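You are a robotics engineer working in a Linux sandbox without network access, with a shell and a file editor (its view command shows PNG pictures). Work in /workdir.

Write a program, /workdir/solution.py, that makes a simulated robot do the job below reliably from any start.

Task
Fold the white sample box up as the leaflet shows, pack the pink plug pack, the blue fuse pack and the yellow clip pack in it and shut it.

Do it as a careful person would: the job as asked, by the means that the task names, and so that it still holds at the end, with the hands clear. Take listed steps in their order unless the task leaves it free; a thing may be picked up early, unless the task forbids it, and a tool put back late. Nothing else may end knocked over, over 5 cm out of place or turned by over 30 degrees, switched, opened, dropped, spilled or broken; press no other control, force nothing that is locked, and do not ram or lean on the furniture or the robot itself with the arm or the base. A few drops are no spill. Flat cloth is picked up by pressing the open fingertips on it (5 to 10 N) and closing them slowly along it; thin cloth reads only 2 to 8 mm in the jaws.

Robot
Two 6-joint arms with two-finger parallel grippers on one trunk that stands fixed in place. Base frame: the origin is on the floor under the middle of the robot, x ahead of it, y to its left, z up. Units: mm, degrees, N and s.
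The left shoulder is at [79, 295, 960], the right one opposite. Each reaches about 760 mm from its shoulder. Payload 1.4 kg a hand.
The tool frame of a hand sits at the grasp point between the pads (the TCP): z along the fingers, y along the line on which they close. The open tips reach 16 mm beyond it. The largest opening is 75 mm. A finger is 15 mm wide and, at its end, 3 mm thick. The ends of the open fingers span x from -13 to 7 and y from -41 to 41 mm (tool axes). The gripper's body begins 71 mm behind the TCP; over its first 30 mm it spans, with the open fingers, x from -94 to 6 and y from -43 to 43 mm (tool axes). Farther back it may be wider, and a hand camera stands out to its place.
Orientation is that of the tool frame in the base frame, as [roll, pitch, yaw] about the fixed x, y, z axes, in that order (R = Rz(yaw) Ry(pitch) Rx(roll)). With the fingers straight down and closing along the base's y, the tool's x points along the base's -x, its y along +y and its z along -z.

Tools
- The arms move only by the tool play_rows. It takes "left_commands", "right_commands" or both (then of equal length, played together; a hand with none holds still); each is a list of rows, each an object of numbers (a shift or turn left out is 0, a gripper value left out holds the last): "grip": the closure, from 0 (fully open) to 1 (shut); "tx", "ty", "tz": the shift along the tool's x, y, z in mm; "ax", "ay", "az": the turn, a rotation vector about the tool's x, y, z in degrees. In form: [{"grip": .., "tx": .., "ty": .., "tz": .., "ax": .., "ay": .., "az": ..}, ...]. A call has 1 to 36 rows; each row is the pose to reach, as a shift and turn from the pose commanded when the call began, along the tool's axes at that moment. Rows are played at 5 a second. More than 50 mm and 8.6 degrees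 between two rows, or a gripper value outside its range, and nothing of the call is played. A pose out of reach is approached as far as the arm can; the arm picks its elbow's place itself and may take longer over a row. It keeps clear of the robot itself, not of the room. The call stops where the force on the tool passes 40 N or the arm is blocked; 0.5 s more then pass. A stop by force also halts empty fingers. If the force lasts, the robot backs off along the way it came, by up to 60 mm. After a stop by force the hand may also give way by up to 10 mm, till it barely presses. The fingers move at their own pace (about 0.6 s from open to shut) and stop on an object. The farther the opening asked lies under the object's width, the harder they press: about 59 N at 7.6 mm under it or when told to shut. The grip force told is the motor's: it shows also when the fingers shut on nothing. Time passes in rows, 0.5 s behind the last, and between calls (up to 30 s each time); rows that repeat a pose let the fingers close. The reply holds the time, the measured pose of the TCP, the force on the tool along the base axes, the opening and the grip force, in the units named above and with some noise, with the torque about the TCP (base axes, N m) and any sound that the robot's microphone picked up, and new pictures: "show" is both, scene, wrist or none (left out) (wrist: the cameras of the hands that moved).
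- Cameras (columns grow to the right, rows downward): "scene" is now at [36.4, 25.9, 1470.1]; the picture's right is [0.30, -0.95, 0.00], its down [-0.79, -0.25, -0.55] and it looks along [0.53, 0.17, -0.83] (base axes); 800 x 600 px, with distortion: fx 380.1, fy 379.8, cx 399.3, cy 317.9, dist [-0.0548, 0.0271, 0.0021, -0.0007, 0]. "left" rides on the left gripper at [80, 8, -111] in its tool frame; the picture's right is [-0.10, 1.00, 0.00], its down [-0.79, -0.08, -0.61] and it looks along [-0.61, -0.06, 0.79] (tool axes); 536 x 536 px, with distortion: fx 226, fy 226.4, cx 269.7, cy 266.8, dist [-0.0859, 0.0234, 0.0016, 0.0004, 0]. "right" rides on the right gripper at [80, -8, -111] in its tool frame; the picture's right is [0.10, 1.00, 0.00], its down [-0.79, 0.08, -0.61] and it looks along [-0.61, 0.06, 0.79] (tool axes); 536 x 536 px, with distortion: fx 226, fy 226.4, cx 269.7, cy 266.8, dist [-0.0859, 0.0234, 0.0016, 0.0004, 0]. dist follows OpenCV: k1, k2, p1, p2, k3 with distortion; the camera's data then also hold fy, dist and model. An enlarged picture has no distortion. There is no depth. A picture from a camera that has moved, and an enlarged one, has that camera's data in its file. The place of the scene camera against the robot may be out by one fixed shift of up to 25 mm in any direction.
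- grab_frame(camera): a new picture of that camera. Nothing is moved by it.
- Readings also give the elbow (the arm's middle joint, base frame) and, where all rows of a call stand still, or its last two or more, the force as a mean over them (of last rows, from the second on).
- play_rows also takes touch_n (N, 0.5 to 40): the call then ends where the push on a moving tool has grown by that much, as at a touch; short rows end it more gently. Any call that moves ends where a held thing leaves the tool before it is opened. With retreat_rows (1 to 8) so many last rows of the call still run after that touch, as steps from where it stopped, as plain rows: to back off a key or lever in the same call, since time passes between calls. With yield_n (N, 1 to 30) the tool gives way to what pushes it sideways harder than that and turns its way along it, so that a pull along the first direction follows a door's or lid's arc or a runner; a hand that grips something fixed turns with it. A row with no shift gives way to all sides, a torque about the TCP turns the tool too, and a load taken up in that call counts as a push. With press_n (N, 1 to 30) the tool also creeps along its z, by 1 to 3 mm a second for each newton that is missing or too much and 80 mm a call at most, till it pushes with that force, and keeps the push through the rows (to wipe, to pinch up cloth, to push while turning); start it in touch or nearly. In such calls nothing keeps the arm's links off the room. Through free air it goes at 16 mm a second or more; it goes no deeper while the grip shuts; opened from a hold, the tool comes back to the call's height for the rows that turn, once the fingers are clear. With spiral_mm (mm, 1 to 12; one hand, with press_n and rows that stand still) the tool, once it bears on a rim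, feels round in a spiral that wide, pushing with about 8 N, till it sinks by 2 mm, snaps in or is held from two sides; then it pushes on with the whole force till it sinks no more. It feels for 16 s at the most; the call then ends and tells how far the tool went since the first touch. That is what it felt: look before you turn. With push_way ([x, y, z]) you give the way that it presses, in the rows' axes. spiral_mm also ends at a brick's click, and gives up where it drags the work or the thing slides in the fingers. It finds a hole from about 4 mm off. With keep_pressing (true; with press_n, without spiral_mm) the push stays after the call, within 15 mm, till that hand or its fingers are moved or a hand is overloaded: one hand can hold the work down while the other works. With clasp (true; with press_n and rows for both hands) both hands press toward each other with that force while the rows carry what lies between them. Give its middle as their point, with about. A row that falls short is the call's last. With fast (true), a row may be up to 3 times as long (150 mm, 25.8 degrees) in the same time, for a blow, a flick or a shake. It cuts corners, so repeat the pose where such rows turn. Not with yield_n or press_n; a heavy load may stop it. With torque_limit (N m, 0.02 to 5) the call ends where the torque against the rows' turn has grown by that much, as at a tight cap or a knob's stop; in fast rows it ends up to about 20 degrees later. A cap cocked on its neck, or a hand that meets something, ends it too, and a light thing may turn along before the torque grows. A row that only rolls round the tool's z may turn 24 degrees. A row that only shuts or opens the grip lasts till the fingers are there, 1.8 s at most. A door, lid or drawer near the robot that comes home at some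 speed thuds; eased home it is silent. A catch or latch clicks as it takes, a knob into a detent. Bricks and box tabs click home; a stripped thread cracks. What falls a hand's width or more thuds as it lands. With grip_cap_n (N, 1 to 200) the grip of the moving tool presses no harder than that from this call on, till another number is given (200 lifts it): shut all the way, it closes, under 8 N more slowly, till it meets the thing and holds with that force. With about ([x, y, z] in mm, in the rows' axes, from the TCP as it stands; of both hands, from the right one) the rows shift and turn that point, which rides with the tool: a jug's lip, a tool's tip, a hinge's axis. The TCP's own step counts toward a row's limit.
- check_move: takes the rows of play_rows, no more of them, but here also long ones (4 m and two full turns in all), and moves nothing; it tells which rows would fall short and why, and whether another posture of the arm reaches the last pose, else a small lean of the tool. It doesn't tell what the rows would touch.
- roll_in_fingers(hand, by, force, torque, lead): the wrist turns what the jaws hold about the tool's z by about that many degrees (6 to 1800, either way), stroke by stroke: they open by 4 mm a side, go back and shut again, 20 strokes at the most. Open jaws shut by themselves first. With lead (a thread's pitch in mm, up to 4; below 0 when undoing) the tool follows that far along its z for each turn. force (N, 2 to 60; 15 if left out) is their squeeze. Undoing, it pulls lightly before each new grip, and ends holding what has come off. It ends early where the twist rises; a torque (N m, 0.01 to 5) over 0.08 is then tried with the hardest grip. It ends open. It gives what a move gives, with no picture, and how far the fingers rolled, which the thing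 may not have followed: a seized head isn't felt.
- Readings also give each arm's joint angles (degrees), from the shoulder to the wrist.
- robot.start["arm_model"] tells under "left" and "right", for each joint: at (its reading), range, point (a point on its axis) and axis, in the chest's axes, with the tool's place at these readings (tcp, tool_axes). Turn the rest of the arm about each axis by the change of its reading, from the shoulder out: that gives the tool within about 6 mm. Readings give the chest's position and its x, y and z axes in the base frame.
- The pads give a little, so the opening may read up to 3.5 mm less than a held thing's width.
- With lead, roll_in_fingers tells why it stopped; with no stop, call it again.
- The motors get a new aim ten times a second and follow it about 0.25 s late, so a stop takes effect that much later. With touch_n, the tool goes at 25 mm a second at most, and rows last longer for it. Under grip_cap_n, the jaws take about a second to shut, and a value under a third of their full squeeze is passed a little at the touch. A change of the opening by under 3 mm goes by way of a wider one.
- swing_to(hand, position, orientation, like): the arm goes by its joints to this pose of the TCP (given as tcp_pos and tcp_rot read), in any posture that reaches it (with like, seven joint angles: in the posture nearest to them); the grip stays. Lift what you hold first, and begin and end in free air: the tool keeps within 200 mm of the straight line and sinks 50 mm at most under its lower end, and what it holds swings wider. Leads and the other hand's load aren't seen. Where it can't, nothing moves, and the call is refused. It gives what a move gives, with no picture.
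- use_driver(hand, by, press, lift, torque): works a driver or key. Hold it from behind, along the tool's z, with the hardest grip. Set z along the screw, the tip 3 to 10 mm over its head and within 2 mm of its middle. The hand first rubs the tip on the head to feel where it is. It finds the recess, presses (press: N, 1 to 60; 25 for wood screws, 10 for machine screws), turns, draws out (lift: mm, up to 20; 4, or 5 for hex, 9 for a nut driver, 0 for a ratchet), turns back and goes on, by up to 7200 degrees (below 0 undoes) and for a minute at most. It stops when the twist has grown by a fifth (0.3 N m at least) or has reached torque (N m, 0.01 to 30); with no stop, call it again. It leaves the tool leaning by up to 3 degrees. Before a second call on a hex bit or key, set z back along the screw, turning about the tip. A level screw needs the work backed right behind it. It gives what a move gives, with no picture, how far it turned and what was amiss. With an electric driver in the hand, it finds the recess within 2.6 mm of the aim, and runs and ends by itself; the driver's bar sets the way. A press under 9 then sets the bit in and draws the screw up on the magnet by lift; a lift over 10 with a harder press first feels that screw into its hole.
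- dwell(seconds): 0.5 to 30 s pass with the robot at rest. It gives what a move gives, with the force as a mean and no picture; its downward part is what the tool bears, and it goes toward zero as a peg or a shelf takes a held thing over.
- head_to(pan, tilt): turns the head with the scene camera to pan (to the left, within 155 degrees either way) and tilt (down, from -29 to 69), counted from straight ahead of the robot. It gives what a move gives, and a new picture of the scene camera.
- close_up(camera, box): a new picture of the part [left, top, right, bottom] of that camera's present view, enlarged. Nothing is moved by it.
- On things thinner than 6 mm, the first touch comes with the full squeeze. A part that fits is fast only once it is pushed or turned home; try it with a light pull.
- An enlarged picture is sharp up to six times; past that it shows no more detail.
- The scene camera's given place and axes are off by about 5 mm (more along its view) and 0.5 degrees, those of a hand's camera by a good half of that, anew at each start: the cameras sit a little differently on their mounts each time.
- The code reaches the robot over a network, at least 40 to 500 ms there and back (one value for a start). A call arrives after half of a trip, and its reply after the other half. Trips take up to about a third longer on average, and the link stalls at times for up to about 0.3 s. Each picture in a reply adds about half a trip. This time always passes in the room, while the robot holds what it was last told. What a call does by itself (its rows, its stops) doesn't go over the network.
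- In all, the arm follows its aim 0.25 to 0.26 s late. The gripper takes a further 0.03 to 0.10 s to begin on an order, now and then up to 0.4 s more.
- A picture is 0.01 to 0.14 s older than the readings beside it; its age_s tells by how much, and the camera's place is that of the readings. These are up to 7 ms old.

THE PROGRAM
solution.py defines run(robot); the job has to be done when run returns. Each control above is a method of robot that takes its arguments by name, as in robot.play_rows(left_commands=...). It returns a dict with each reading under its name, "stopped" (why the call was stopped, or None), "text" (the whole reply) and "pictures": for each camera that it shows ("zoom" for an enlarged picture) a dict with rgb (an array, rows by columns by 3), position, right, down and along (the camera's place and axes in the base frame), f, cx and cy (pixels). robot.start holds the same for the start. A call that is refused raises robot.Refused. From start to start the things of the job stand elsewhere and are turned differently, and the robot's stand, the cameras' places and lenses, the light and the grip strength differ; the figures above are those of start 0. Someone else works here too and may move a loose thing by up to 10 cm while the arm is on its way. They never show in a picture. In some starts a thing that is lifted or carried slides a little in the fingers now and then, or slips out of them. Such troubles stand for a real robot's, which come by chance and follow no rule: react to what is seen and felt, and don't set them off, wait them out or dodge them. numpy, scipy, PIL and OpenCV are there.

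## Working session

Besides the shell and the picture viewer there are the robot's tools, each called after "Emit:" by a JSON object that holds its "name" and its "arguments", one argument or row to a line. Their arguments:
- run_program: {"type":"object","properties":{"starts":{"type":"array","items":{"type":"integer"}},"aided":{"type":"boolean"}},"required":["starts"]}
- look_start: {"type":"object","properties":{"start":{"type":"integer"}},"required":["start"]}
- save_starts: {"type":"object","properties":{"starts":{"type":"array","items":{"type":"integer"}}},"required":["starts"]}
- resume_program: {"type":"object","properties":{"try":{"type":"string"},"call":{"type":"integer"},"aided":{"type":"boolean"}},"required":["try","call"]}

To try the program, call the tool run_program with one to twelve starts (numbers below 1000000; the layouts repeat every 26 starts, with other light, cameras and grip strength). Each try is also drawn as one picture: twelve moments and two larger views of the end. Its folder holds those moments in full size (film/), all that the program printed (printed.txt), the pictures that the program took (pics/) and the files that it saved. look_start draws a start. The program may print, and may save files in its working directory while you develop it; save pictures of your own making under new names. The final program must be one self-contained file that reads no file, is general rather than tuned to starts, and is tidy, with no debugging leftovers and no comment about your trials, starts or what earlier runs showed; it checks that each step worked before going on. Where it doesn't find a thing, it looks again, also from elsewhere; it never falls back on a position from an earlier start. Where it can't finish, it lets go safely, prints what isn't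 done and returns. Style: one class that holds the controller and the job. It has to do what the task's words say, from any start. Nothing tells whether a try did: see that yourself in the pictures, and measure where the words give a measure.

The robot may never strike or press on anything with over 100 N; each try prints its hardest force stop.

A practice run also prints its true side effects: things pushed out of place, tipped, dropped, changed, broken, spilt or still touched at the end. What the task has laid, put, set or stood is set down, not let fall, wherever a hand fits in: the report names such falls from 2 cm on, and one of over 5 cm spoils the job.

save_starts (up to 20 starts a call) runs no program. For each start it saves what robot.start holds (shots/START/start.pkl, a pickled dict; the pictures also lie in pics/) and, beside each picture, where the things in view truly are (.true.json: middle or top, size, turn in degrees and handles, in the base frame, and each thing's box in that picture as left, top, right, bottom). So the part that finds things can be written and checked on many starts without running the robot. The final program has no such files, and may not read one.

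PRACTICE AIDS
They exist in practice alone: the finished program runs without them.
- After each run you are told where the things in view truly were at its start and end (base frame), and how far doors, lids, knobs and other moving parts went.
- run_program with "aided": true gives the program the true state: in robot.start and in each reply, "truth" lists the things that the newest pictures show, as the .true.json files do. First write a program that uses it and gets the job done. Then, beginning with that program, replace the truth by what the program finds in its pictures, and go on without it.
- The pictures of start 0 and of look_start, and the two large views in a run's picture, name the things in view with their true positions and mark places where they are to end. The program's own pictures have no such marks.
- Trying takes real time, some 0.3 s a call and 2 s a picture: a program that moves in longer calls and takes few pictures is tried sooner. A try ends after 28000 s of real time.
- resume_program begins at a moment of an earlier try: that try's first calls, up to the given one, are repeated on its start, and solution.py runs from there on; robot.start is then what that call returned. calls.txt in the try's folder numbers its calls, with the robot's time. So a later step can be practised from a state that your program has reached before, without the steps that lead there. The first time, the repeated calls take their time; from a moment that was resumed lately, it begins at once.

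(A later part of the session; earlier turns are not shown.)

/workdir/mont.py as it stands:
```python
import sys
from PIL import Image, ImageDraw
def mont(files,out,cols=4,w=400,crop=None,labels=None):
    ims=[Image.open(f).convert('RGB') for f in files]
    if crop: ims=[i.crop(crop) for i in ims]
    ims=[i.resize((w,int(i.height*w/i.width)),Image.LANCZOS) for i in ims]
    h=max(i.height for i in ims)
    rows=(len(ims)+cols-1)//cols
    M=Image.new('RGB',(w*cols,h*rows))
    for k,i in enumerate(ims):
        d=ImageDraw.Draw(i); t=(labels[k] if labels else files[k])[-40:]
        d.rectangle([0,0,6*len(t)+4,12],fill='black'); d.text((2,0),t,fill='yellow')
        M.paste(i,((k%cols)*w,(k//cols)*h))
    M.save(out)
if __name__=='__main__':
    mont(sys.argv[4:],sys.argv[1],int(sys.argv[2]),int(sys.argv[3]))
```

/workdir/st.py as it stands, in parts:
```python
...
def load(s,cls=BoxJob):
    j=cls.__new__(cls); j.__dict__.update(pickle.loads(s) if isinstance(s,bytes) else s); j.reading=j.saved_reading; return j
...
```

```bash
cd /workdir; cat src/20_see.py; cat vt3.py | head -50
```

```text
    # ---------------------------------------------------------------- the cameras

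    @staticmethod
    def camera_pose(picture):
        axes = np.array([picture["right"], picture["down"], picture["along"]], float).T
        return pose(picture["position"], Rotation.from_matrix(axes).as_matrix())

    @staticmethod
    def project(picture, camera, points):
        local = (np.asarray(points, float) - camera[:3, 3]) @ camera[:3, :3]
        depth = np.maximum(local[..., 2], 0.35 * norm(local, axis=-1))
        x, y = local[..., 0] / depth, local[..., 1] / depth
        if picture.get("dist") is not None:
            k1, k2, p1, p2, k3 = picture["dist"]
            r2 = x * x + y * y
            k = 1 + r2 * (k1 + r2 * (k2 + r2 * k3))
            x, y = x * k + 2 * p1 * x * y + p2 * (r2 + 2 * x * x), y * k + p1 * (r2 + 2 * y * y) + 2 * p2 * x * y
        return np.stack([picture["f"] * x + picture["cx"], picture.get("fy", picture["f"]) * y + picture["cy"]], -1)

    @staticmethod
    def whiteness(picture, blur):
        return cv2.GaussianBlur(np.asarray(picture["rgb"]).min(2).astype(np.float32), (0, 0), blur)

    @staticmethod
    def sample(image, pixels):
        return map_coordinates(image, [pixels[..., 1], pixels[..., 0]], order=1, mode="nearest")

    def top_view(self, picture, camera, image, xs, ys, height):
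        """The image as seen from straight above on a level plane: rows along y, columns along x."""
        x, y = np.meshgrid(xs, ys)
        pixels = self.project(picture, camera, np.stack([x, y, np.full(x.shape, height)], -1)).astype(np.float32)
        return cv2.remap(image, pixels[..., 0], pixels[..., 1], cv2.INTER_LINEAR)

    def camera_place(self, camera, picture):
        """Where the camera that took a picture truly is in the table frame."""
        if camera == "scene":
            return self.scene_base @ self.camera_pose(picture)
        read = self.camera_pose(picture) @ inv(self.mount[camera])
        return self.true_pose(camera, read) @ self.mount[camera] @ from_step(self.mount_error[camera])

    def enlarge(self, points, camera="scene"):
        """An enlarged picture that holds these points of the table frame, and its camera in that frame."""
        whole = self.lens[camera]
        place = self.camera_place(camera, whole) if camera == "scene" else self.where(camera) @ self.mount[camera]
        pixels, size = self.project(whole, place, points), np.array(whole["rgb"].shape[1::-1])
        half = size * np.clip((np.ptp(pixels, axis=0) / size).max() * 0.55, 1 / 12, 0.5)
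        middle = np.clip((pixels.min(0) + pixels.max(0)) / 2, half, size - half)
        reply = self.robot.close_up(camera=camera, box=[int(v) for v in (*(middle - half), *(middle + half))])
        return reply["pictures"]["zoom"], self.camera_place(camera, reply["pictures"]["zoom"])

    def hand_view(self, hand):
        """A picture of a hand's camera, and that camera in the table frame."""
        picture = {**self.robot.grab_frame(camera=hand)["pictures"][hand], "on hand": True}
        return picture, self.camera_place(hand, picture)

    # ---------------------------------------------------------------- finding the flat blank

    @staticmethod
    def blank_mask(xs, ys, yaw=0.0):
        """Which cells of a grid the flat blank covers."""
        mask = np.zeros((len(ys), len(xs)), np.uint8)
        for _, _, _, outline in PANELS.values():
            corners = (np.array(outline) @ turn("z", yaw)[:2, :2].T - [xs[0], ys[0]]) / (xs[1] - xs[0])
            cv2.fillPoly(mask, [np.round(corners * 16).astype(np.int32)], 1, shift=4)
        return mask

    @staticmethod
    @cache
    def rim_points(outline, spacing):
        """Points along an outline, and their outward normals."""
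        corners = np.pad(outline, ((0, 0), (0, 1)))
        points, normals = [], []
        for a, b in zip(corners, np.roll(corners, -1, 0)):
            count = int(norm(b - a) / spacing)
            points += [a + (b - a) * (k + 0.5) / count for k in range(count)]
            normals += [np.cross(unit(b - a), [0, 0, 1])] * count
        return np.array(points), np.array(normals)

    def blank_edges(self):
        """The cut edges of the flat blank."""
        grid = np.arange(-300, 300, 0.5)
        mask = self.blank_mask(grid, grid)
        points, normals = map(np.vstack, zip(*[self.rim_points(tuple(p[3]), 4.0) for p in PANELS.values()]))
        beyond = np.round((points + 1.5 * normals + 300) * 2).astype(int)
        cut = mask[beyond[:, 1], beyond[:, 0]] == 0
        return map(np.vstack, zip((points[cut], normals[cut]), *[self.rim_points(tuple(slot), 4.0) for slot in SLOTS]))

    def search_blank(self, picture):
        """The blank's rough pose in the base frame, and how well its shape matches there."""
        camera, image = self.camera_pose(picture), self.whiteness(picture, 1.0)
        xs, ys, grid = np.arange(0, 1000, 6.0), np.arange(-700, 800, 6.0), np.arange(-282, 283, 6.0)
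        heights = np.arange(600, 901, 30.0)
        views = [self.top_view(picture, camera, image, xs, ys, z) for z in heights]
        best = (0.0, None)
        for yaw in range(-60, 61, 4):
            inside = self.blank_mask(grid, grid, yaw)
            around = cv2.dilate(inside, np.ones((7, 7), np.uint8)) - inside
            rim = inside - cv2.erode(inside, np.ones((7, 7), np.uint8))
            kernel = (inside / inside.sum() + rim / rim.sum() - 2 * around / around.sum()).astype(np.float32) / 2
            for z, view in zip(heights, views):
                _, score, _, (col, row) = cv2.minMaxLoc(cv2.filter2D(view, -1, kernel, borderType=cv2.BORDER_REPLICATE))
                if score > best[0]:
                    best = (score, pose([xs[col], ys[row], z - CARD], turn("z", yaw)))
        return best

    def fit_blank(self, picture, camera, slack):
        """The camera's pose against the flat blank, from a guess; also the share of its edges that were found."""
        points, normals = self.blank_edges()
        size = np.array(picture["rgb"].shape[1::-1])

        def outline(guess, every=1):
            at, out = points[::every].copy(), normals[::every]
            at[:, 2] = np.where(((guess[:3, 3] - at) * out).sum(1) > 0, 0.0, CARD)
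            pixels = self.project(picture, guess, at)
            along = unit(self.project(picture, guess, at + np.cross([0, 0, 0.5], out)) - pixels)
            seen = ((pixels > 6) & (pixels < size - 6)).all(1) & ~self.behind_own_hand(picture, pixels)
            return at[seen], pixels[seen], along[seen, ::-1] * [-1, 1]

        def contrast(guess):
            _, pixels, out = outline(guess, 3)
            return np.clip(self.sample(soft, pixels - 5 * out) - self.sample(soft, pixels + 5 * out), -20, 80).sum()

        soft, sharp = self.whiteness(picture, 3.0), self.whiteness(picture, 0.7)
        tries = np.linspace(-slack, slack, 13)
        camera = max((camera @ from_step([0, 0, 0, x, y, z]) for x in tries for y in tries for z in (-3, 0, 3)),
                     key=contrast)
        for reach in (14, 10, 6, 3, 3):
            at, pixels, out = outline(camera)
            offsets = np.arange(-reach, reach + 0.01, 0.25)
            line = pixels[:, None] + out[:, None] * offsets[:, None]
            fall = self.sample(sharp, line - out[:, None]) - self.sample(sharp, line + out[:, None])
            pick = (fall * np.exp(-(offsets / max(1.7 * reach, 12)) ** 2)).argmax(1)
            found = (fall.max(1) > 15) & (pick > 0) & (pick < len(offsets) - 1)
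            if found.sum() < 40:
                return camera, 0.0
            edge = line[found, pick[found]]
            fit = least_squares(lambda s: ((self.project(picture, camera @ from_step(s), at[found]) - edge)
                                           * out[found]).sum(1), np.zeros(6), loss="cauchy", f_scale=reach / 6)
            camera = camera @ from_step(fit.x)
        return camera, (abs(fit.fun) < 1.5).sum() / len(at)

    @staticmethod
    def behind_own_hand(picture, pixels):
        """Which pixels of a hand's camera its own gripper may cover."""
        x, y = abs(pixels[..., 0] - picture["cx"]) / picture["f"], (pixels[..., 1] - picture["cy"]) / picture["f"]
        return (y > -0.19) & (x < 0.52 + y) & picture.get("on hand", False)

    def find_blank(self):
        """Find the flat blank with the scene camera and lay the table frame on it."""
        for pan, tilt in ((8, 58), (35, 58), (-25, 58), (8, 42)):
            self.reading = self.robot.head_to(pan=pan, tilt=tilt)
            self.lens["scene"] = self.reading["pictures"]["scene"]
            score, guess = self.search_blank(self.lens["scene"])
            if score < 15:
                continue
            self.scene_base = inv(guess)
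            picture, camera = self.enlarge([(x, y, 0) for x in (-125, 125) for y in (-165, 260)])
            camera, share = self.fit_blank(picture, camera, 1.2)
            if share > 0.6:
                self.scene_base = camera @ inv(self.camera_pose(picture))
                seen = inv(self.scene_base)
                self.table = pose(seen[:3, 3], turn("z", np.degrees(np.arctan2(seen[1, 0], seen[0, 0]))))
                self.arm_base = {h: inv(self.table) for h in HANDS}
                return
        raise Stuck("the flat box was not found")

    def find_leaflet(self):
        """Find the foot of the leaflet that leans behind the blank: a straight edge with white beyond it."""
        picture, ways = self.lens["scene"], turn("z", np.arange(-48, 49, 1.5))
        lines = np.array([pose(rotation=way) @ pose([(self.box_points() @ way)[:, 0].max() + gap, 0, 0])
                          for way in ways for gap in range(0, 120, 3)])
        points = moved_by(lines[:, None], [[(x, y, 0) for y in range(-150, 101, 10)] for x in (-4, 4)])
        levels = self.sample(self.whiteness(picture, 1.0), self.project(picture, self.camera_place("scene", picture), points))
        self.leaflet = lines[np.clip(levels[:, 1] - levels[:, 0], -20, 60).mean(1).argmax()]

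    def survey_table(self):
        """Note where the table surely is free: the leaflet stands square on it, and the blank and the packs lie on it."""
        lying = np.vstack([self.box_points()] + [place[:3, 3] for place, _ in self.packs.values()])
        square = apply(inv(self.leaflet), lying)
        (near, right, _), left = square.min(0), square[:, 1].max()
        self.ground = np.vstack([lying, apply(self.leaflet, [(x, y, 0) for x in (near + 15, -18) for y in (right, left - 30)])])

    # ---------------------------------------------------------------- learning where the hands truly are

    def sight_fingertips(self, hand):
        """Note the rays from a hand's camera to its open fingertips, seen against the white card."""
        half = self.reading[hand + "_gripper_width"] / 2 + 1.4
        tips = np.array([[6.5, -half, 15.5], [6.5, half, 15.5]])
        middle = self.project(self.lens[hand], self.mount[hand], tips).mean(0)
        reply = self.robot.close_up(camera=hand, box=[int(v) for v in (*(middle - 85), *(middle + 85))])
        picture = reply["pictures"]["zoom"]
        image, rays = self.whiteness(picture, 0.7), []
        for u, v in self.project(picture, self.mount[hand], tips):
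            cols, rows = np.arange(u - 40, u + 40, 0.25), np.arange(v - 40, v + 50, 0.25)
            patch = self.sample(image, np.stack(np.meshgrid(cols, rows), -1))
            dark, light = np.percentile(patch, (3, 70))
            _, labels, stats, _ = cv2.connectedComponentsWithStats((patch < (dark + light) / 2).astype(np.uint8))
            finger = 1 + stats[1:, cv2.CC_STAT_AREA].argmax()
            top = stats[finger, cv2.CC_STAT_TOP]
            across = cols[labels[min(top + 32, len(rows) - 1)] == finger]
            if top == 0 or light - dark < 40 or not 32 <= len(across) <= 100:
                return False
            rays.append([(across.mean() - picture["cx"]) / picture["f"], (rows[top] - picture["cy"]) / picture["f"]])
        self.tip_rays[hand] = tips, np.array(rays)
        return True

    def fit_arm(self, hand):
        """Fit the errors of an arm's joints, base and camera mount to all its sightings of the blank."""
        reads, cameras = map(np.array, zip(*self.sightings[hand]))
        joints = self.inverse(hand, reads)
        usual = np.array([0.7, 0.7, 1, 4, 4, 4, 20, 20, 20, 0.6, 0.6, 1.2, 2.5, 2.5, 2.5, 0.3, 0.3, 0.3])
        shoulder = pose(self.shoulder[hand])

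        def misfit(scaled):
            errors = scaled * usual
            self.joint_error[hand], self.mount_error[hand] = errors[:6], errors[12:]
            self.arm_base[hand] = inv(self.table) @ shoulder @ from_step(errors[6:12]) @ inv(shoulder)
            tool_in_camera = inv(self.mount[hand] @ from_step(errors[12:]))
            tools = self.arm_base[hand] @ self.forward(hand, joints + errors[:6])
            parts = [(to_step(inv(tools) @ cameras @ tool_in_camera) / [1, 1, 1, 0.3, 0.3, 0.3]).ravel(), scaled]
            if hand in self.tip_rays:
                tips = apply(tool_in_camera, self.tip_rays[hand][0])
                parts.append((tips[:, :2] / tips[:, 2:] - self.tip_rays[hand][1]).ravel() / 0.001)
            return np.concatenate(parts)

        return misfit(least_squares(misfit, np.zeros(18), loss="soft_l1", f_scale=3.0).x)

    def sighting_poses(self, hand):
        """Poses over the flat blank, the first one high and all unlike each other, from which much of it is seen."""
        out = -apply(inv(self.table @ self.box), self.shoulder[hand])
        *place, spin, lean, side = np.random.default_rng(0).uniform(
            (-90, -120, 40, -100, 0, -25), (70, 150, 65, 100, 42, 25), (700, 6)).T
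        rotations = turn("z", np.degrees(np.arctan2(out[1], out[0]))) @ turn("y", -lean) @ turn("x", side) @ turn("z", spin)
        tools = placed(np.transpose(place), rotations @ DOWN, (0, 0, TIP))
        raised = pose([0, 0, 60]) @ tools
        room = np.min([self.reach_room(hand, tools), self.reach_room(hand, raised),
                       self.world_gap(self.bulk(hand, tools, FULL_OPENING)) - 15], 0)
        lens, (points, _) = {**self.lens[hand], "on hand": True}, self.blank_edges()
        pixels = np.array([self.project(lens, tool @ self.mount[hand], points) for tool in tools])
        seen = (((pixels > 20) & (pixels < len(lens["rgb"]) - 20)).all(-1) & ~self.behind_own_hand(lens, pixels)).mean(1)
        good = np.flatnonzero(room > 12)
        good = good[np.argsort(-seen[good])][:max(8, (seen[good] > 0.45).sum())]
        joints, chosen = self.joints_for(hand, self.box @ tools[good]), [0]
        for _ in range(6):
            chosen.append(norm(joints[:, None] - joints[chosen], axis=-1).min(1).argmax())
        return [raised[good[0]], *tools[good[chosen[1:]]]]

    def calibrate(self, hand):
        """Sight the flat blank from several poses of a hand, to learn how far its readings are off."""
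        self.sightings[hand], self.sighted_at[hand] = [], self.box
        for tool in self.sighting_poses(hand):
            self.travel(hand, pose([0, 0, 40 * (not self.sightings[hand] and tool[2, 3] < 100)]) @ tool, FULL_OPENING, np.inf)
            picture, camera = self.hand_view(hand)
            camera, share = self.fit_blank(picture, inv(self.box) @ camera, 8 / (1 + len(self.sightings[hand])))
            if share < 0.6:
                continue
            self.sightings[hand].append((self.camera_pose(picture) @ inv(self.mount[hand]), self.box @ camera))
            rays = apply(camera @ inv(self.mount[hand]), [(12, y, TIP) for y in (-46, 46)]) - camera[:3, 3]
            behind = camera[:3, 3] - rays * camera[2, 3] / rays[:, 2:]
            if hand not in self.tip_rays and np.min([outside(p[3], behind) for p in PANELS.values()], 0).max() < 1:
                self.sight_fingertips(hand)
            self.fit_arm(hand)

    def calibrated(self, hand):
        return len(self.sightings[hand]) >= 5 and apart(self.sighted_at[hand], self.box) < 2.5


from vt import *
rows=[]
for f in sys.argv[2:]:
    d=pickle.load(open(f,'rb')); j=mk(d['state']); pic={k:v for k,v in d['pic'].items() if isinstance(k,str)}; view=pic,d['cam']
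    j.read_box(view,d['panels']); n=d['panels'][-1]
    print([(a,len(e:=j.box_edges(view,2.5,{n:a})),int((j.agreement(view,2.5,e)-.25).sum())) for a in range(57,90,3)])
    j.angle.update(d['truth']); c=j.project(pic,view[1],apply(j.box,eval(sys.argv[1]))).astype(int); S=5; o=c-[50,35]
    a=cv2.resize(pic['rgb'][o[1]:o[1]+70,o[0]:o[0]+100,::-1],None,fx=S,fy=S,interpolation=cv2.INTER_CUBIC); b=a.copy()
    g=cv2.resize(np.clip((pic[2.5][o[1]:o[1]+70,o[0]:o[0]+100]+1.9)*120,0,255).astype(np.uint8),None,fx=S,fy=S)
    for p,q in (j.project(pic,view[1],apply(j.box,j.box_edges(view,2.5)))-o+.5)*S: cv2.circle(b,tuple(p.astype(int)),2,(0,255,0),-1); cv2.circle(b,tuple(q.astype(int)),2,(0,0,255),-1)
    rows.append(np.hstack([a,b,cv2.cvtColor(g,8)]))
cv2.imwrite('pics/m.jpg',np.vstack(rows))
```

```bash
cd /workdir; cat > lk.py <<'E'
from st import *
def looks(d):
    g=open(d+'/looks.pkl','rb'); o=[]
    try:
        while True: o.append(pickle.load(g))
    except (EOFError,pickle.UnpicklingError): return o
def picsof(d):
    C=[int(l.split()[0]) for l in open(d+'/log.txt') if re.match(r'\d+ (grab_frame|close_up|head_to)',l)]
    K={int(l.split()[0]):l.split()[1] for l in open(d+'/log.txt') if re.match(r'\d+ ',l)}
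    F=sorted(glob.glob(d+'/pics/*.png'),key=lambda f:int(f.split('/')[-1].split('_')[0]))
    return dict(zip(C,F[-len(C):])),K
E
python3 - <<'E'
from lk import *
for d,n in (('runs/072_start3',97),('runs/072_start12',118),('runs/072_start9',106),('runs/072_start3',68)):
    P,K=picsof(d); print([(k,P[k]) for k in range(n-3,n+1) if k in P])
E
ls runs/072_start3/pics | head -20
```

```text
[(95, 'runs/072_start3/pics/125_zoom.png'), (96, 'runs/072_start3/pics/126_zoom.png'), (97, 'runs/072_start3/pics/127_left.png')]
[(116, 'runs/072_start12/pics/149_zoom.png'), (117, 'runs/072_start12/pics/150_zoom.png'), (118, 'runs/072_start12/pics/151_left.png')]
[(104, 'runs/072_start9/pics/133_zoom.png'), (105, 'runs/072_start9/pics/134_zoom.png'), (106, 'runs/072_start9/pics/135_left.png')]
[(66, 'runs/072_start3/pics/090_zoom.png'), (67, 'runs/072_start3/pics/091_zoom.png'), (68, 'runs/072_start3/pics/092_left.png')]
000_left.json
000_left.png
000_right.json
000_right.png
000_scene.json
000_scene.png
003_scene.json
003_scene.png
004_zoom.json
004_zoom.png
005_zoom.json
005_zoom.png
009_left.json
009_left.png
012_left.json
012_left.png
013_zoom.json
013_zoom.png
016_left.json
016_left.png
```

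```bash
cd /workdir; python3 mont.py pics/m.jpg 4 480 runs/072_start3/pics/12[56]_zoom.png runs/072_start12/pics/{149,150}_zoom.png runs/072_start9/pics/13[34]_zoom.png runs/072_start3/pics/09[01]_zoom.png
```

```text
(no output)
```

View /workdir/pics/m.jpg

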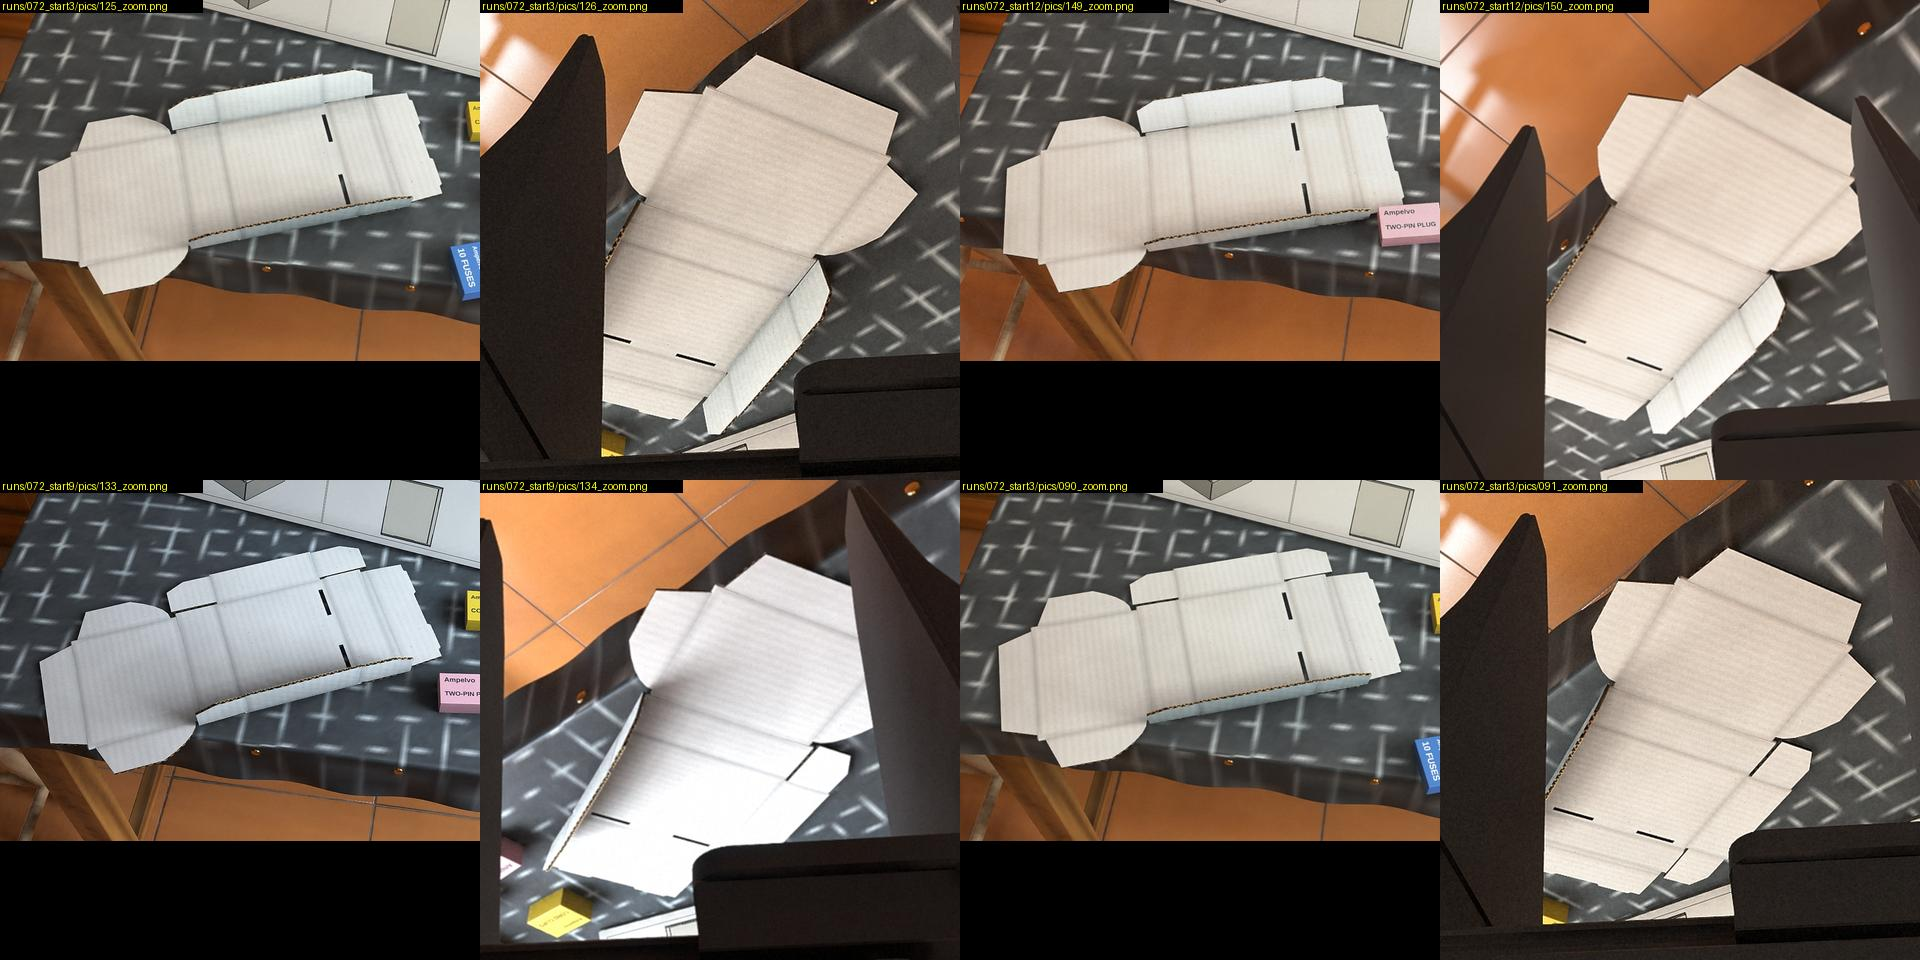

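```bash
cd /workdir; for s in 0 1 4 5 6 7 8 10 11; do echo == $s; grep 'LOOK.* c[0-9-]\|MISREAD\|ASTRAY' runs/072_start$s/log.txt | sed 's/LOOK t[0-9/]*//; s/\[[^]]*\]//; s/^# //' | cut -c1-90 | head -26 | paste - - | expand -t 64; done
```

```text
== 0
49  0.92 None c0.91  NS=23/24                                   58  0.85 None c0.96  NS=62/64 
69  0.92 None c0.61  NS=76/77                                   79  0.9 None c0.52  NS=75/76 
88  0.76 None c0.91  FS=2                                       97  0.77 None c0.83  FS=31 
110  0.75 None c0.76  FS=29                                     122  0.64 None c0.70  FS=69 
135  0.67 None c0.70  FS=80                                     151  0.69 None c0.75  FS=68 FBE=90 
167  0.78 None c0.88  NS=68/70 NBE=89/90                        180  0.91 0.58 c0.40  FS=73 FFE=88 
194  0.83 None c0.88  NS=71/73 NFE=88/86                        206  0.91 None c0.67  FS=81 
220  0.84 None c0.63  NS=76/78                                  231  0.78 None c0.85  rim=8 
== 1
50  0.89 0.73 c0.67  NS=14                                      59  0.88 0.73 c0.63  NS=26 
68  0.88 0.74 c0.53  NS=41                                      79  0.87 0.74 c0.47  NS=69 
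90  0.89 0.79 c0.41  NS=79                                      101  0.91 0.52 c0.39  NS=77 
110  0.88 0.59 c0.82  FS=13                                     119  0.88 0.57 c0.83  FS=36 
130  0.81 None c0.94  FS=78                                     148  0.86 0.66 c0.46  FS=68 FBE=83 
162  0.91 None c0.72  NS=68 NBE=88/90                           172  0.93 0.59 c0.37  NS=60 
182  0.94 0.61 c0.39  NS=63                                     198  None 0.92 0.6 c0.30  FS=78 FFE=93 
211  0.69 None c0.44  NS=66 NFE=92                              224  0.7 None c0.33  NS=79 
234  0.57 None c0.80  rim=2                                     246  0.57 None c0.78  rim=2 
258  0.57 None c0.82  rim=2                                     267  0.56 None c0.69  rim=0 
277  0.58 None c0.48  rim=4                                     291  0.58 None c0.28  rim=8 
380  0.54 None c0.17  front=90 rim=36                           449  0.53 None c0.17  front=90 rim=36 
522  0.53 None c0.16  front=90 rim=36                           
== 4
49  0.89 0.65 c0.58  NS=8                                       58  0.88 0.63 c0.50  NS=29 
68  0.82 0.66 c0.45  NS=64                                      79  0.89 0.66 c0.30  NS=78 
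92  0.86 None c0.92  FS=10                                      101  0.87 None c0.94  FS=40 
112  0.82 None c0.54  FS=5                                      124  0.82 None c0.53  FS=5 
136  0.81 None c0.55  FS=6                                      148  0.81 None c0.55  FS=5 
160  0.82 None c0.54  FS=6                                      172  0.82 None c0.55  FS=6 
== 5
49  0.9 0.59 c0.49  NS=23                                       58  0.89 0.68 c0.40  NS=64 
69  0.89 0.69 c0.30  NS=77                                      78  0.87 None c0.92  FS=36 
92  0.82 None c0.56  FS=-1                                      106  0.82 None c0.56  FS=-1 
118  0.81 None c0.56  FS=0                                      130  0.82 None c0.55  FS=0 
142  0.82 None c0.55  FS=0                                      159  0.82 None c0.56  FS=0 
172  0.82 None c0.57  FS=0                                      
== 6
49  0.91 None c0.95  NS=3/5                                     58  0.9 None c0.93  NS=19/21 
67  0.88 None c0.95  NS=31/32                                   76  0.84 None c0.69  NS=68/69 
87  0.91 None c0.63  NS=79/80                                   97  0.89 None c0.67  NS=76/78 
110  0.83 None c0.91  FS=10                                     124  0.83 None c0.92  FS=36 
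138  0.76 None c0.93  FS=69                                     150  0.8 None c0.88  FS=78 
169  0.8 None c0.93  FS=67 FBE=86                               182  0.92 None c0.65  NS=69/70 NBE=92/93 
195  0.82 None c0.76  FS=67 FFE=87                              208  0.88 None c0.56  NS=62/72 NFE=87 
  MISREAD near side                                             220  0.84 None c0.72  FS=80 
232  0.85 None c0.79  NS=80/80                                  236   ASTRAY Astray the left hand was stopped
241  0.83 None c0.88  rim=4                                     251  0.83 None c0.86  rim=10 
== 7
49  0.86 0.58 c0.45  NS=21                                      58  0.78 0.58 c0.33  NS=66 
69  0.87 0.65 c0.42  NS=77                                      79  0.84 None c0.88  FS=4 
91  0.84 None c0.76  FS=36                                      107  0.79 None c0.53  FS=3 
123  0.79 None c0.52  FS=3                                      137  0.83 None c0.39  FS=41 
152  0.79 None c0.94  FS=80                                     165  0.85 None c0.92  FS=68 FBE=89 
180  0.89 None c0.74  NS=70 NBE=94/95                           197  0.83 None c0.88  FS=71 FFE=88 
212  0.89 None c0.77  NS=70 NFE=86                              226  0.85 None c0.86  FS=81 
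238  0.88 None c0.82  NS=78                                     244   ASTRAY Astray the right hand was stopped
249  0.86 None c0.87  rim=4                                     255   ASTRAY Astray the right hand was stopped
260  0.86 None c0.88  rim=10                                    335  0.57 None c0.63  front=54 rim=104 
404  0.83 None c0.77  front=91 rim=92                           422  0.82 None c0.76  front=91 rim=91 
442  0.82 None c0.76  front=91 rim=92                           462  0.82 None c0.76  front=91 rim=91 
473  None 0.51 None c0.91  NW=4/8                               484  None 0.52 None c0.78  NW=25/31 
== 8
48  0.91 None c0.93  NS=22                                      52   ASTRAY Astray the left hand was stopped
57  0.91 0.5 c0.49  NS=21                                       66  0.88 None c0.90  NS=68 
77  0.9 0.52 c0.33  NS=78                                       89  0.8 None c0.88  FS=15 
98  0.8 None c0.91  FS=33                                       112  0.76 None c0.82  FS=73 
123  0.78 None c0.83  FS=78                                     141  0.79 None c0.87  FS=67 FBE=85 
159  0.9 None c0.93  NS=68 NBE=94/94                            174  0.92 0.58 c0.36  FS=74 FFE=90 
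193  0.85 None c0.79  NS=70 NFE=83                              205  0.88 None c0.70  FS=79 
218  0.85 None c0.67  NS=79                                     230  0.79 None c0.83  rim=6 
236   ASTRAY Astray the left hand was stopped                   241  0.79 None c0.52  rim=12 
== 10
48  0.86 0.51 c0.79  NS=23                                      57  0.82 0.54 c0.52  NS=66 
68  0.85 0.55 c0.44  NS=77                                      80  0.81 None c0.86  FS=2 
92  0.81 None c0.86  FS=2                                       104  0.81 None c0.87  FS=9 
113  0.8 0.52 c0.64  FS=32                                      124  0.76 0.51 c0.90  FS=65 
135  0.78 0.54 c0.70  FS=81                                     148  0.79 0.65 c0.63  FS=69 FBE=92 
161  0.87 0.5 c0.66  NS=68 NBE=94/96                            176  0.84 None c0.80  FS=72 FFE=89 
189  0.84 None c0.73  NS=70 NFE=82                              201  0.82 0.51 c0.48  FS=82 
213  0.83 0.52 c0.54  NS=78                                     219   ASTRAY Astray the left hand was stopped
224  0.77 None c0.84  rim=5                                     233  0.76 None c0.72  rim=13 
== 11
50  0.9 0.75 c0.44  NS=22                                       59  0.89 0.76 c0.39  NS=63 
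71  0.88 0.79 c0.44  NS=77                                      81  0.87 0.52 c0.67  FS=35 
96  0.87 None c0.91  FS=34                                      107  0.81 None c0.94  FS=77 
120  0.87 0.77 c0.46  FS=66 FBE=87                              133  0.93 None c0.86  NS=68 NBE=94/94 
151  0.9 0.7 c0.69  FS=70 FFE=85                                166  0.92 0.63 c0.58  NS=73 NFE=94 
182  0.82 0.56 c0.47  FS=77                                     196  0.92 None c0.69  NS=78 
203   ASTRAY Astray the left hand was stopped                   208  0.85 0.65 c0.72  rim=6 
217  0.85 0.64 c0.65  rim=13                                    
```

```bash
cd /workdir; f(){ grep '^#\|stopp\|block' runs/072_start$1/log.txt | awk -v a=$2 -v b=$3 '{n=($1=="#")?$2:$1; if (n+0>0) c=n+0; if (c>=a && c<=b) print}' | sed 's/^# //; s/   */ /g' | cut -c1-170; }; f 0 228 330
```

```text
231 LOOK t660/1013/72 0.78 None c0.85 [-58.7 -96. -1. ] rim=8 
 way front ('right', 'front', 1) 8
233 glance 0.65 [ 0.6 -3. 0.2]
 follow right [-18 56 -22 25 2 8]
238 r [ 4.9 -163.1 1. ] F [-1. -1. 1.] w0 front=0 rim=3 inner=16 NFE=86 FFE=86 NS=78 FS=81 
240 r [ 6.4 -144.8 2.8] F [-0. -4. 1.] w0 front=-0 rim=4 inner=17 NFE=86 FFE=86 NS=78 FS=81 
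242 r [ 7.1 -119.5 26.8] F [-0. -5. -0.] w0 front=15 rim=13 inner=29 NFE=86 FFE=86 NS=78 FS=81 
244 r [ 6.9 -120.1 26.1] F [-0. -5. 2.] w0 front=16 rim=12 inner=27 NFE=86 FFE=86 NS=78 FS=81 
246 r [ 8.1 -121.8 24.8] F [ 1. -1. -0.] w0 front=14 rim=11 inner=26 NFE=86 FFE=86 NS=78 FS=81 
248 r [ 8.6 -122.8 24.1] F [-0. -1. -1.] w0 front=14 rim=11 inner=26 NFE=86 FFE=86 NS=78 FS=81 
250 r [ 5.6 -123.3 34. ] F [ 0. -1. -3.] w0 front=18 rim=11 inner=26 NFE=86 FFE=86 NS=78 FS=81 
252 r [ 5.2 -118.8 40.2] F [ 1. -2. -4.] w0 front=24 rim=12 inner=27 NFE=86 FFE=86 NS=78 FS=81 
254 r [ 4.7 -114. 45.9] F [ 1. -2. -1.] w0 front=30 rim=12 inner=27 NFE=86 FFE=86 NS=78 FS=81 
256 r [ 3.6 -97.4 60.9] F [ 1. -2. 0.] w10 front=55 rim=11 inner=26 NFE=86 FFE=86 NS=78 FS=81 
258 r [ 3.1 -83.5 63. ] F [ 0. -3. 1.] w20 front=71 rim=11 inner=26 NFE=86 FFE=86 NS=78 FS=81 
260 r [ 3.4 -69.7 63.5] F [-0. -3. 1.] w25 front=85 rim=11 inner=25 NFE=88 FFE=88 NS=77 FS=81 
262 r [ 3.6 -59.2 59.4] F [-1. -5. 3.] w25 front=92 rim=15 inner=31 NFE=96 FFE=99 NS=77 FS=80 
264 r [ 3.5 -53.5 47.7] F [ 0. -1. 8.] w25 front=92 rim=28 inner=52 NFE=96 FFE=99 NS=78 FS=80 
 press ['far back ear', 'near back ear']
266 l [ 4.7 10.9 21.2] F [-0. 0. -0.] w0 front=92 rim=28 inner=62 NFE=96 FFE=98 NS=78 FS=80 
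268 l [-0.8 33.8 63.5] F [0. 0. 0.] w71 front=92 rim=28 inner=65 NFE=96 FFE=97 NS=79 FS=80 
270 l [-1.5 31.9 61.7] F [ 0. -0. -0.] w71 front=91 rim=28 inner=66 NFE=96 FFE=97 NS=79 FS=80 
272 l [-3.9 28.6 38.4] F [ 1. 1. 13.] w50 front=91 rim=29 inner=76 NFE=92 FFE=91 NS=83 FS=85 
275 l [ 1.8 30.8 82.8] F [-0. -0. -1.] w52 front=90 rim=29 inner=85 NFE=92 FFE=92 NS=82 FS=83 
 follow right [-20. 60. 0. 30. 0. 0.]
277 r [ 3.1 -53.3 33.3] F [ 0. -2. 6.] w25 front=91 rim=29 inner=97 NFE=92 FFE=92 NS=83 FS=83 
279 r [ 3.1 -52.7 32.4] F [-0. -2. 6.] w25 front=91 rim=29 inner=100 NFE=92 FFE=92 NS=83 FS=83 
281 r [ 3.4 -51.7 28.6] F [-1. -3. 5.] w28 front=89 rim=27 inner=106 NFE=90 FFE=90 NS=83 FS=83 
283 r [ 3.6 -50.6 26.8] F [-0. -2. 3.] w29 front=89 rim=28 inner=111 NFE=89 FFE=89 NS=84 FS=84 
285 r [ 5.6 -50.5 26.5] F [-1. -1. 3.] w28 front=89 rim=28 inner=112 NFE=90 FFE=90 NS=84 FS=84 
287 r [ 6.3 -53.1 25.7] F [ 0. -0. 5.] w20 front=90 rim=33 inner=118 NFE=90 FFE=90 NS=86 FS=86 
289 r [ 6.1 -55.2 25.8] F [-0. -2. 6.] w14 front=90 rim=38 inner=124 NFE=90 FFE=90 NS=86 FS=86 
291 r [ 6.7 -58.5 23.9] F [-0. -0. 6.] w9 front=91 rim=55 inner=122 NFE=90 FFE=90 NS=87 FS=87 
293 r [ 5.1 -52.8 18.1] F [-0. -2. 1.] w30 front=88 rim=38 inner=108 NFE=89 FFE=89 NS=86 FS=86 
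295 r [ 3.1 -61.7 53.5] F [-0. -0. -1.] w30 front=88 rim=38 inner=105 NFE=89 FFE=89 NS=86 FS=85 tilt 8
```

```bash
cd /workdir; cat > tr <<'E'
#!/bin/bash
grep '^#\|stopp\|block\|click\|thud' runs/$1/log.txt | awk -v a=$2 -v b=$3 '{n=($1=="#")?$2:$1; if (n+0>0) c=n+0; if (c>=a && c<=b) print}' | sed 's/^# //; s/\[ */[/g; s/  */ /g; s/\. / /g; s/\.\]/]/g' | cut -c1-${W:-170}
E
chmod +x tr; ./tr 072_start7 258 425
```

```text
260 LOOK t704/1082/60 0.86 None c0.88 [-1.1 -1.5 3 ] rim=10 
 way front ('right', 'front', 1) 8
263 glance 0.65 [0 -1.6 -0.1]
 follow right [-18 56 -22 25 2 8]
268 r [3.1 -161.4 4.8] F [1 -1 -0] w0 front=0 rim=4 inner=17 NFE=84 FFE=87 NS=79 FS=80 
270 r [3.8 -162.2 4.2] F [-1 -0 0] w0 front=0 rim=4 inner=17 NFE=84 FFE=87 NS=79 FS=80 
272 r [6.3 -142.9 4.8] F [-2 -4 2] w0 front=-0 rim=4 inner=17 NFE=84 FFE=87 NS=79 FS=80 
274 r [7.3 -121.5 23.2] F [-1 -2 -0] w0 front=8 rim=13 inner=32 NFE=84 FFE=87 NS=79 FS=80 
276 r [7.3 -122.1 22.1] F [-3 -1 1] w0 front=8 rim=12 inner=31 NFE=84 FFE=87 NS=79 FS=80 
278 r [7.5 -127.1 17.6] F [-0 0 0] w0 front=8 rim=10 inner=27 NFE=84 FFE=87 NS=79 FS=80 
280 r [7 -123.6 29.8] F [-0 -2 -3] w0 front=14 rim=11 inner=28 NFE=84 FFE=87 NS=79 FS=80 
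282 r [6.6 -116.7 42 ] F [-2 -1 -2] w0 front=24 rim=12 inner=28 NFE=84 FFE=87 NS=79 FS=80 
284 r [6.4 -111.5 49.8] F [0 -1 -3] w0 front=31 rim=12 inner=28 NFE=84 FFE=87 NS=79 FS=80 
286 r [5.7 -98.7 60 ] F [3 -2 -2] w10 front=50 rim=12 inner=28 NFE=84 FFE=87 NS=79 FS=80 
288 r [4.5 -83.5 66.1] F [-1 -3 -0] w20 front=67 rim=12 inner=28 NFE=84 FFE=87 NS=79 FS=80 
290 r [4.6 -66.9 66.6] F [-1 -2 0] w25 front=83 rim=12 inner=28 NFE=88 FFE=88 NS=78 FS=80 
292 r [4.3 -58.1 60 ] F [-2 -3 4] w25 front=91 rim=14 inner=32 NFE=92 FFE=93 NS=78 FS=80 
294 r [3.1 -53 46.2] F [-2 -3 10] w25 front=92 rim=34 inner=46 NFE=97 FFE=98 NS=79 FS=80 
 press ['far back ear', 'near back ear']
296 l [2.1 10.8 18.6] F [-2 1 -0] w0 front=92 rim=36 inner=46 NFE=97 FFE=98 NS=79 FS=80 
298 l [4.2 30.9 60.6] F [0 0 0] w70 front=92 rim=38 inner=46 NFE=97 FFE=98 NS=79 FS=80 
300 l [-3.2 32.1 55.1] F [3 0 -1] w70 front=92 rim=38 inner=46 NFE=97 FFE=98 NS=79 FS=80 
302 l [-1.9 30.3 60.1] F [-0 0 -0] w70 front=92 rim=38 inner=46 NFE=97 FFE=98 NS=80 FS=80 
304 l [-3.4 23.8 36.8] F [1 -1 12] w50 front=91 rim=47 inner=46 NFE=91 FFE=91 NS=87 FS=87 
307 l [1.1 24.9 83.2] F [-1 -1 -2] w52 front=90 rim=49 inner=46 NFE=91 FFE=91 NS=87 FS=87 
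 follow right [-20 60 0 30 0 0]
309 r [2 -50.7 35.1] F [-1 -1 6] w25 front=91 rim=70 inner=46 NFE=92 FFE=92 NS=88 FS=88 
311 r [2.1 -50 34.5] F [-1 -1 5] w25 front=91 rim=74 inner=45 NFE=92 FFE=93 NS=88 FS=88 
313 r [-0.9 -50.4 25.4] F [-1 -0 3] w28 front=88 rim=93 inner=47 NFE=89 FFE=89 NS=89 FS=89 
315 r [1.7 -48 23.8] F [-2 -1 2] w28 front=88 rim=93 inner=48 NFE=90 FFE=90 NS=89 FS=89 
317 r [9.5 -50.5 25 ] F [-1 0 1] w28 front=88 rim=93 inner=48 NFE=89 FFE=89 NS=89 FS=89 
318 play_rows 776.7 [([1.1, 0.3, -0.3], 51.8), ([-2.2, -1.2, 0.4], 29.8)] ['stopped in row 4 (right hand): the held thing left the tool; the commanded pose is now the mea
319 r [9.4 -51.4 26.9] F [3 2 3] w30 front=88 rim=86 inner=70 NFE=89 FFE=89 NS=89 FS=89 
321 r [11.2 -54.6 24.1] F [-1 0 4] w18 front=88 rim=90 inner=69 NFE=90 FFE=90 NS=89 FS=89 
323 r [11.1 -55.1 23.8] F [2 1 6] w15 front=88 rim=86 inner=77 NFE=90 FFE=90 NS=89 FS=89 
325 r [10.9 -56.5 23.3] F [-1 1 6] w14 front=88 rim=82 inner=84 NFE=90 FFE=90 NS=88 FS=89 
327 r [9.9 -50.8 19.5] F [-2 -1 1] w30 front=87 rim=80 inner=65 NFE=89 FFE=89 NS=88 FS=88 
329 r [2.5 -58.3 58.7] F [1 -0 -0] w30 front=62 rim=57 inner=47 NFE=85 FFE=87 NS=81 FS=81 
335 LOOK t798/1292/71 0.57 None c0.63 [-0.6 -6 3.3] front=54 rim=104 
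 way front ('right', 'front', 1) 8
340 glance 0.38 [1.4 -0.6 0.3]
342 LOOK t821/1305/72 0.5 [-0.6 -6 3.3] 
 follow right [-23.4 49.3 -28 30.5 3 7 ]
350 r [3.7 -114.4 27.4] F [-2 -0 1] w20 front=53 rim=54 inner=46 NFE=84 FFE=87 NS=79 FS=80 
352 r [1.6 -90.4 37.1] F [0 -0 -2] w20 front=60 rim=54 inner=46 NFE=84 FFE=87 NS=79 FS=80 
354 r [4.1 -91.4 37.8] F [-0 -0 0] w20 front=59 rim=54 inner=46 NFE=84 FFE=87 NS=79 FS=80 
356 r [7.8 -75.2 48 ] F [-1 -1 -2] w20 front=62 rim=54 inner=46 NFE=84 FFE=87 NS=79 FS=80 
358 r [8.5 -76.5 46.5] F [-1 -1 -0] w20 front=62 rim=54 inner=46 NFE=84 FFE=87 NS=79 FS=80 
360 r [7.7 -77.7 44.7] F [2 -0 1] w20 front=59 rim=55 inner=46 NFE=84 FFE=87 NS=79 FS=80 
362 r [6.5 -70.9 45.6] F [0 -0 1] w20 front=66 rim=54 inner=45 NFE=85 FFE=87 NS=79 FS=80 
364 r [5.1 -57.3 44.7] F [-0 -2 1] w30 front=80 rim=48 inner=45 NFE=90 FFE=88 NS=80 FS=80 
366 r [4.6 -52.1 42 ] F [-2 -3 1] w34 front=84 rim=48 inner=46 NFE=95 FFE=92 NS=80 FS=80 
368 r [4.3 -54.3 28.3] F [1 1 3] w31 front=85 rim=63 inner=67 NFE=89 FFE=89 NS=87 FS=87 
 press ['far back ear', 'near back ear']
370 l [-1.7 10.8 21 ] F [-3 1 -0] w0 front=85 rim=64 inner=67 NFE=89 FFE=89 NS=87 FS=87 
372 l [1.1 27.6 58.1] F [2 0 0] w58 front=85 rim=68 inner=66 NFE=89 FFE=89 NS=87 FS=87 
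374 l [0.2 29.7 55.3] F [0 -1 1] w58 front=85 rim=68 inner=66 NFE=89 FFE=89 NS=88 FS=88 
376 l [-4.2 29 35.4] F [-2 1 16] w51 front=84 rim=71 inner=66 NFE=89 FFE=89 NS=90 FS=90 
379 l [-0.3 27.6 83.1] F [-1 1 -1] w52 front=84 rim=72 inner=66 NFE=89 FFE=89 NS=89 FS=89 
 follow right [-20 60 0 30 0 0]
381 r [-5.7 -59.3 20.4] F [-1 -0 2] w25 front=87 rim=79 inner=70 NFE=89 FFE=89 NS=89 FS=89 
383 r [-6.9 -57.5 19.9] F [-1 -1 2] w25 front=87 rim=79 inner=70 NFE=89 FFE=89 NS=89 FS=89 
385 r [-4.8 -52.4 19.8] F [-2 -2 1] w28 front=87 rim=79 inner=66 NFE=89 FFE=89 NS=88 FS=88 
387 r [8.7 -43 21.9] F [-2 -2 0] w28 front=88 rim=79 inner=68 NFE=89 FFE=89 NS=88 FS=88 
389 r [11.7 -45.6 20.9] F [2 2 0] w28 front=88 rim=79 inner=68 NFE=89 FFE=89 NS=88 FS=88 
391 r [12 -50.2 19.2] F [1 1 1] w17 front=88 rim=85 inner=79 NFE=90 FFE=90 NS=89 FS=89 
393 r [10.8 -53 18 ] F [1 0 2] w14 front=89 rim=77 inner=91 NFE=90 FFE=90 NS=88 FS=88 
395 r [11 -57.6 17 ] F [1 1 4] w9 front=90 rim=74 inner=107 NFE=90 FFE=90 NS=88 FS=88 tilt 2
397 r [6.7 -56.8 15.4] F [-0 -0 0] w30 front=90 rim=70 inner=108 NFE=90 FFE=90 NS=88 FS=88 
399 r [4.7 -58 58.1] F [-0 -0 0] w30 front=90 rim=70 inner=108 NFE=90 FFE=90 NS=88 FS=88 
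404 LOOK t906/1532/76 0.83 None c0.77 [4.1 -3.7 3.9] front=91 rim=92 
 way front ('right', 'front', 1) 8
406 glance 0.79 [1 -0.3 -0.1]
 follow right [-3.8 60 0 0 0 0 ]
408 r [3.3 -57.7 49.6] F [1 1 1] w0 front=90 rim=70 inner=108 NFE=90 FFE=90 NS=88 FS=88 
410 r [5.2 -58.2 49.7] F [-4 -4 1] w0 front=90 rim=70 inner=108 NFE=90 FFE=90 NS=88 FS=88 
412 r [5.4 -56.4 49 ] F [2 3 8] w0 front=90 rim=70 inner=108 NFE=90 FFE=90 NS=88 FS=88 
414 r [5.2 -57.9 46 ] F [1 1 14] w0 front=90 rim=70 inner=107 NFE=90 FFE=90 NS=88 FS=88 
416 r [2.5 -58.4 40.5] F [2 1 27] w0 front=90 rim=71 inner=106 NFE=90 FFE=90 NS=88 FS=88 
418 r [6.1 -54.9 64 ] F [-4 -2 -2] w0 front=90 rim=71 inner=107 NFE=90 FFE=90 NS=88 FS=88 
422 LOOK t931/1584/79 0.82 None c0.76 [4.1 -3.7 3.9] front=91 rim=91 
 way front ('right', 'front', 1) 8
```

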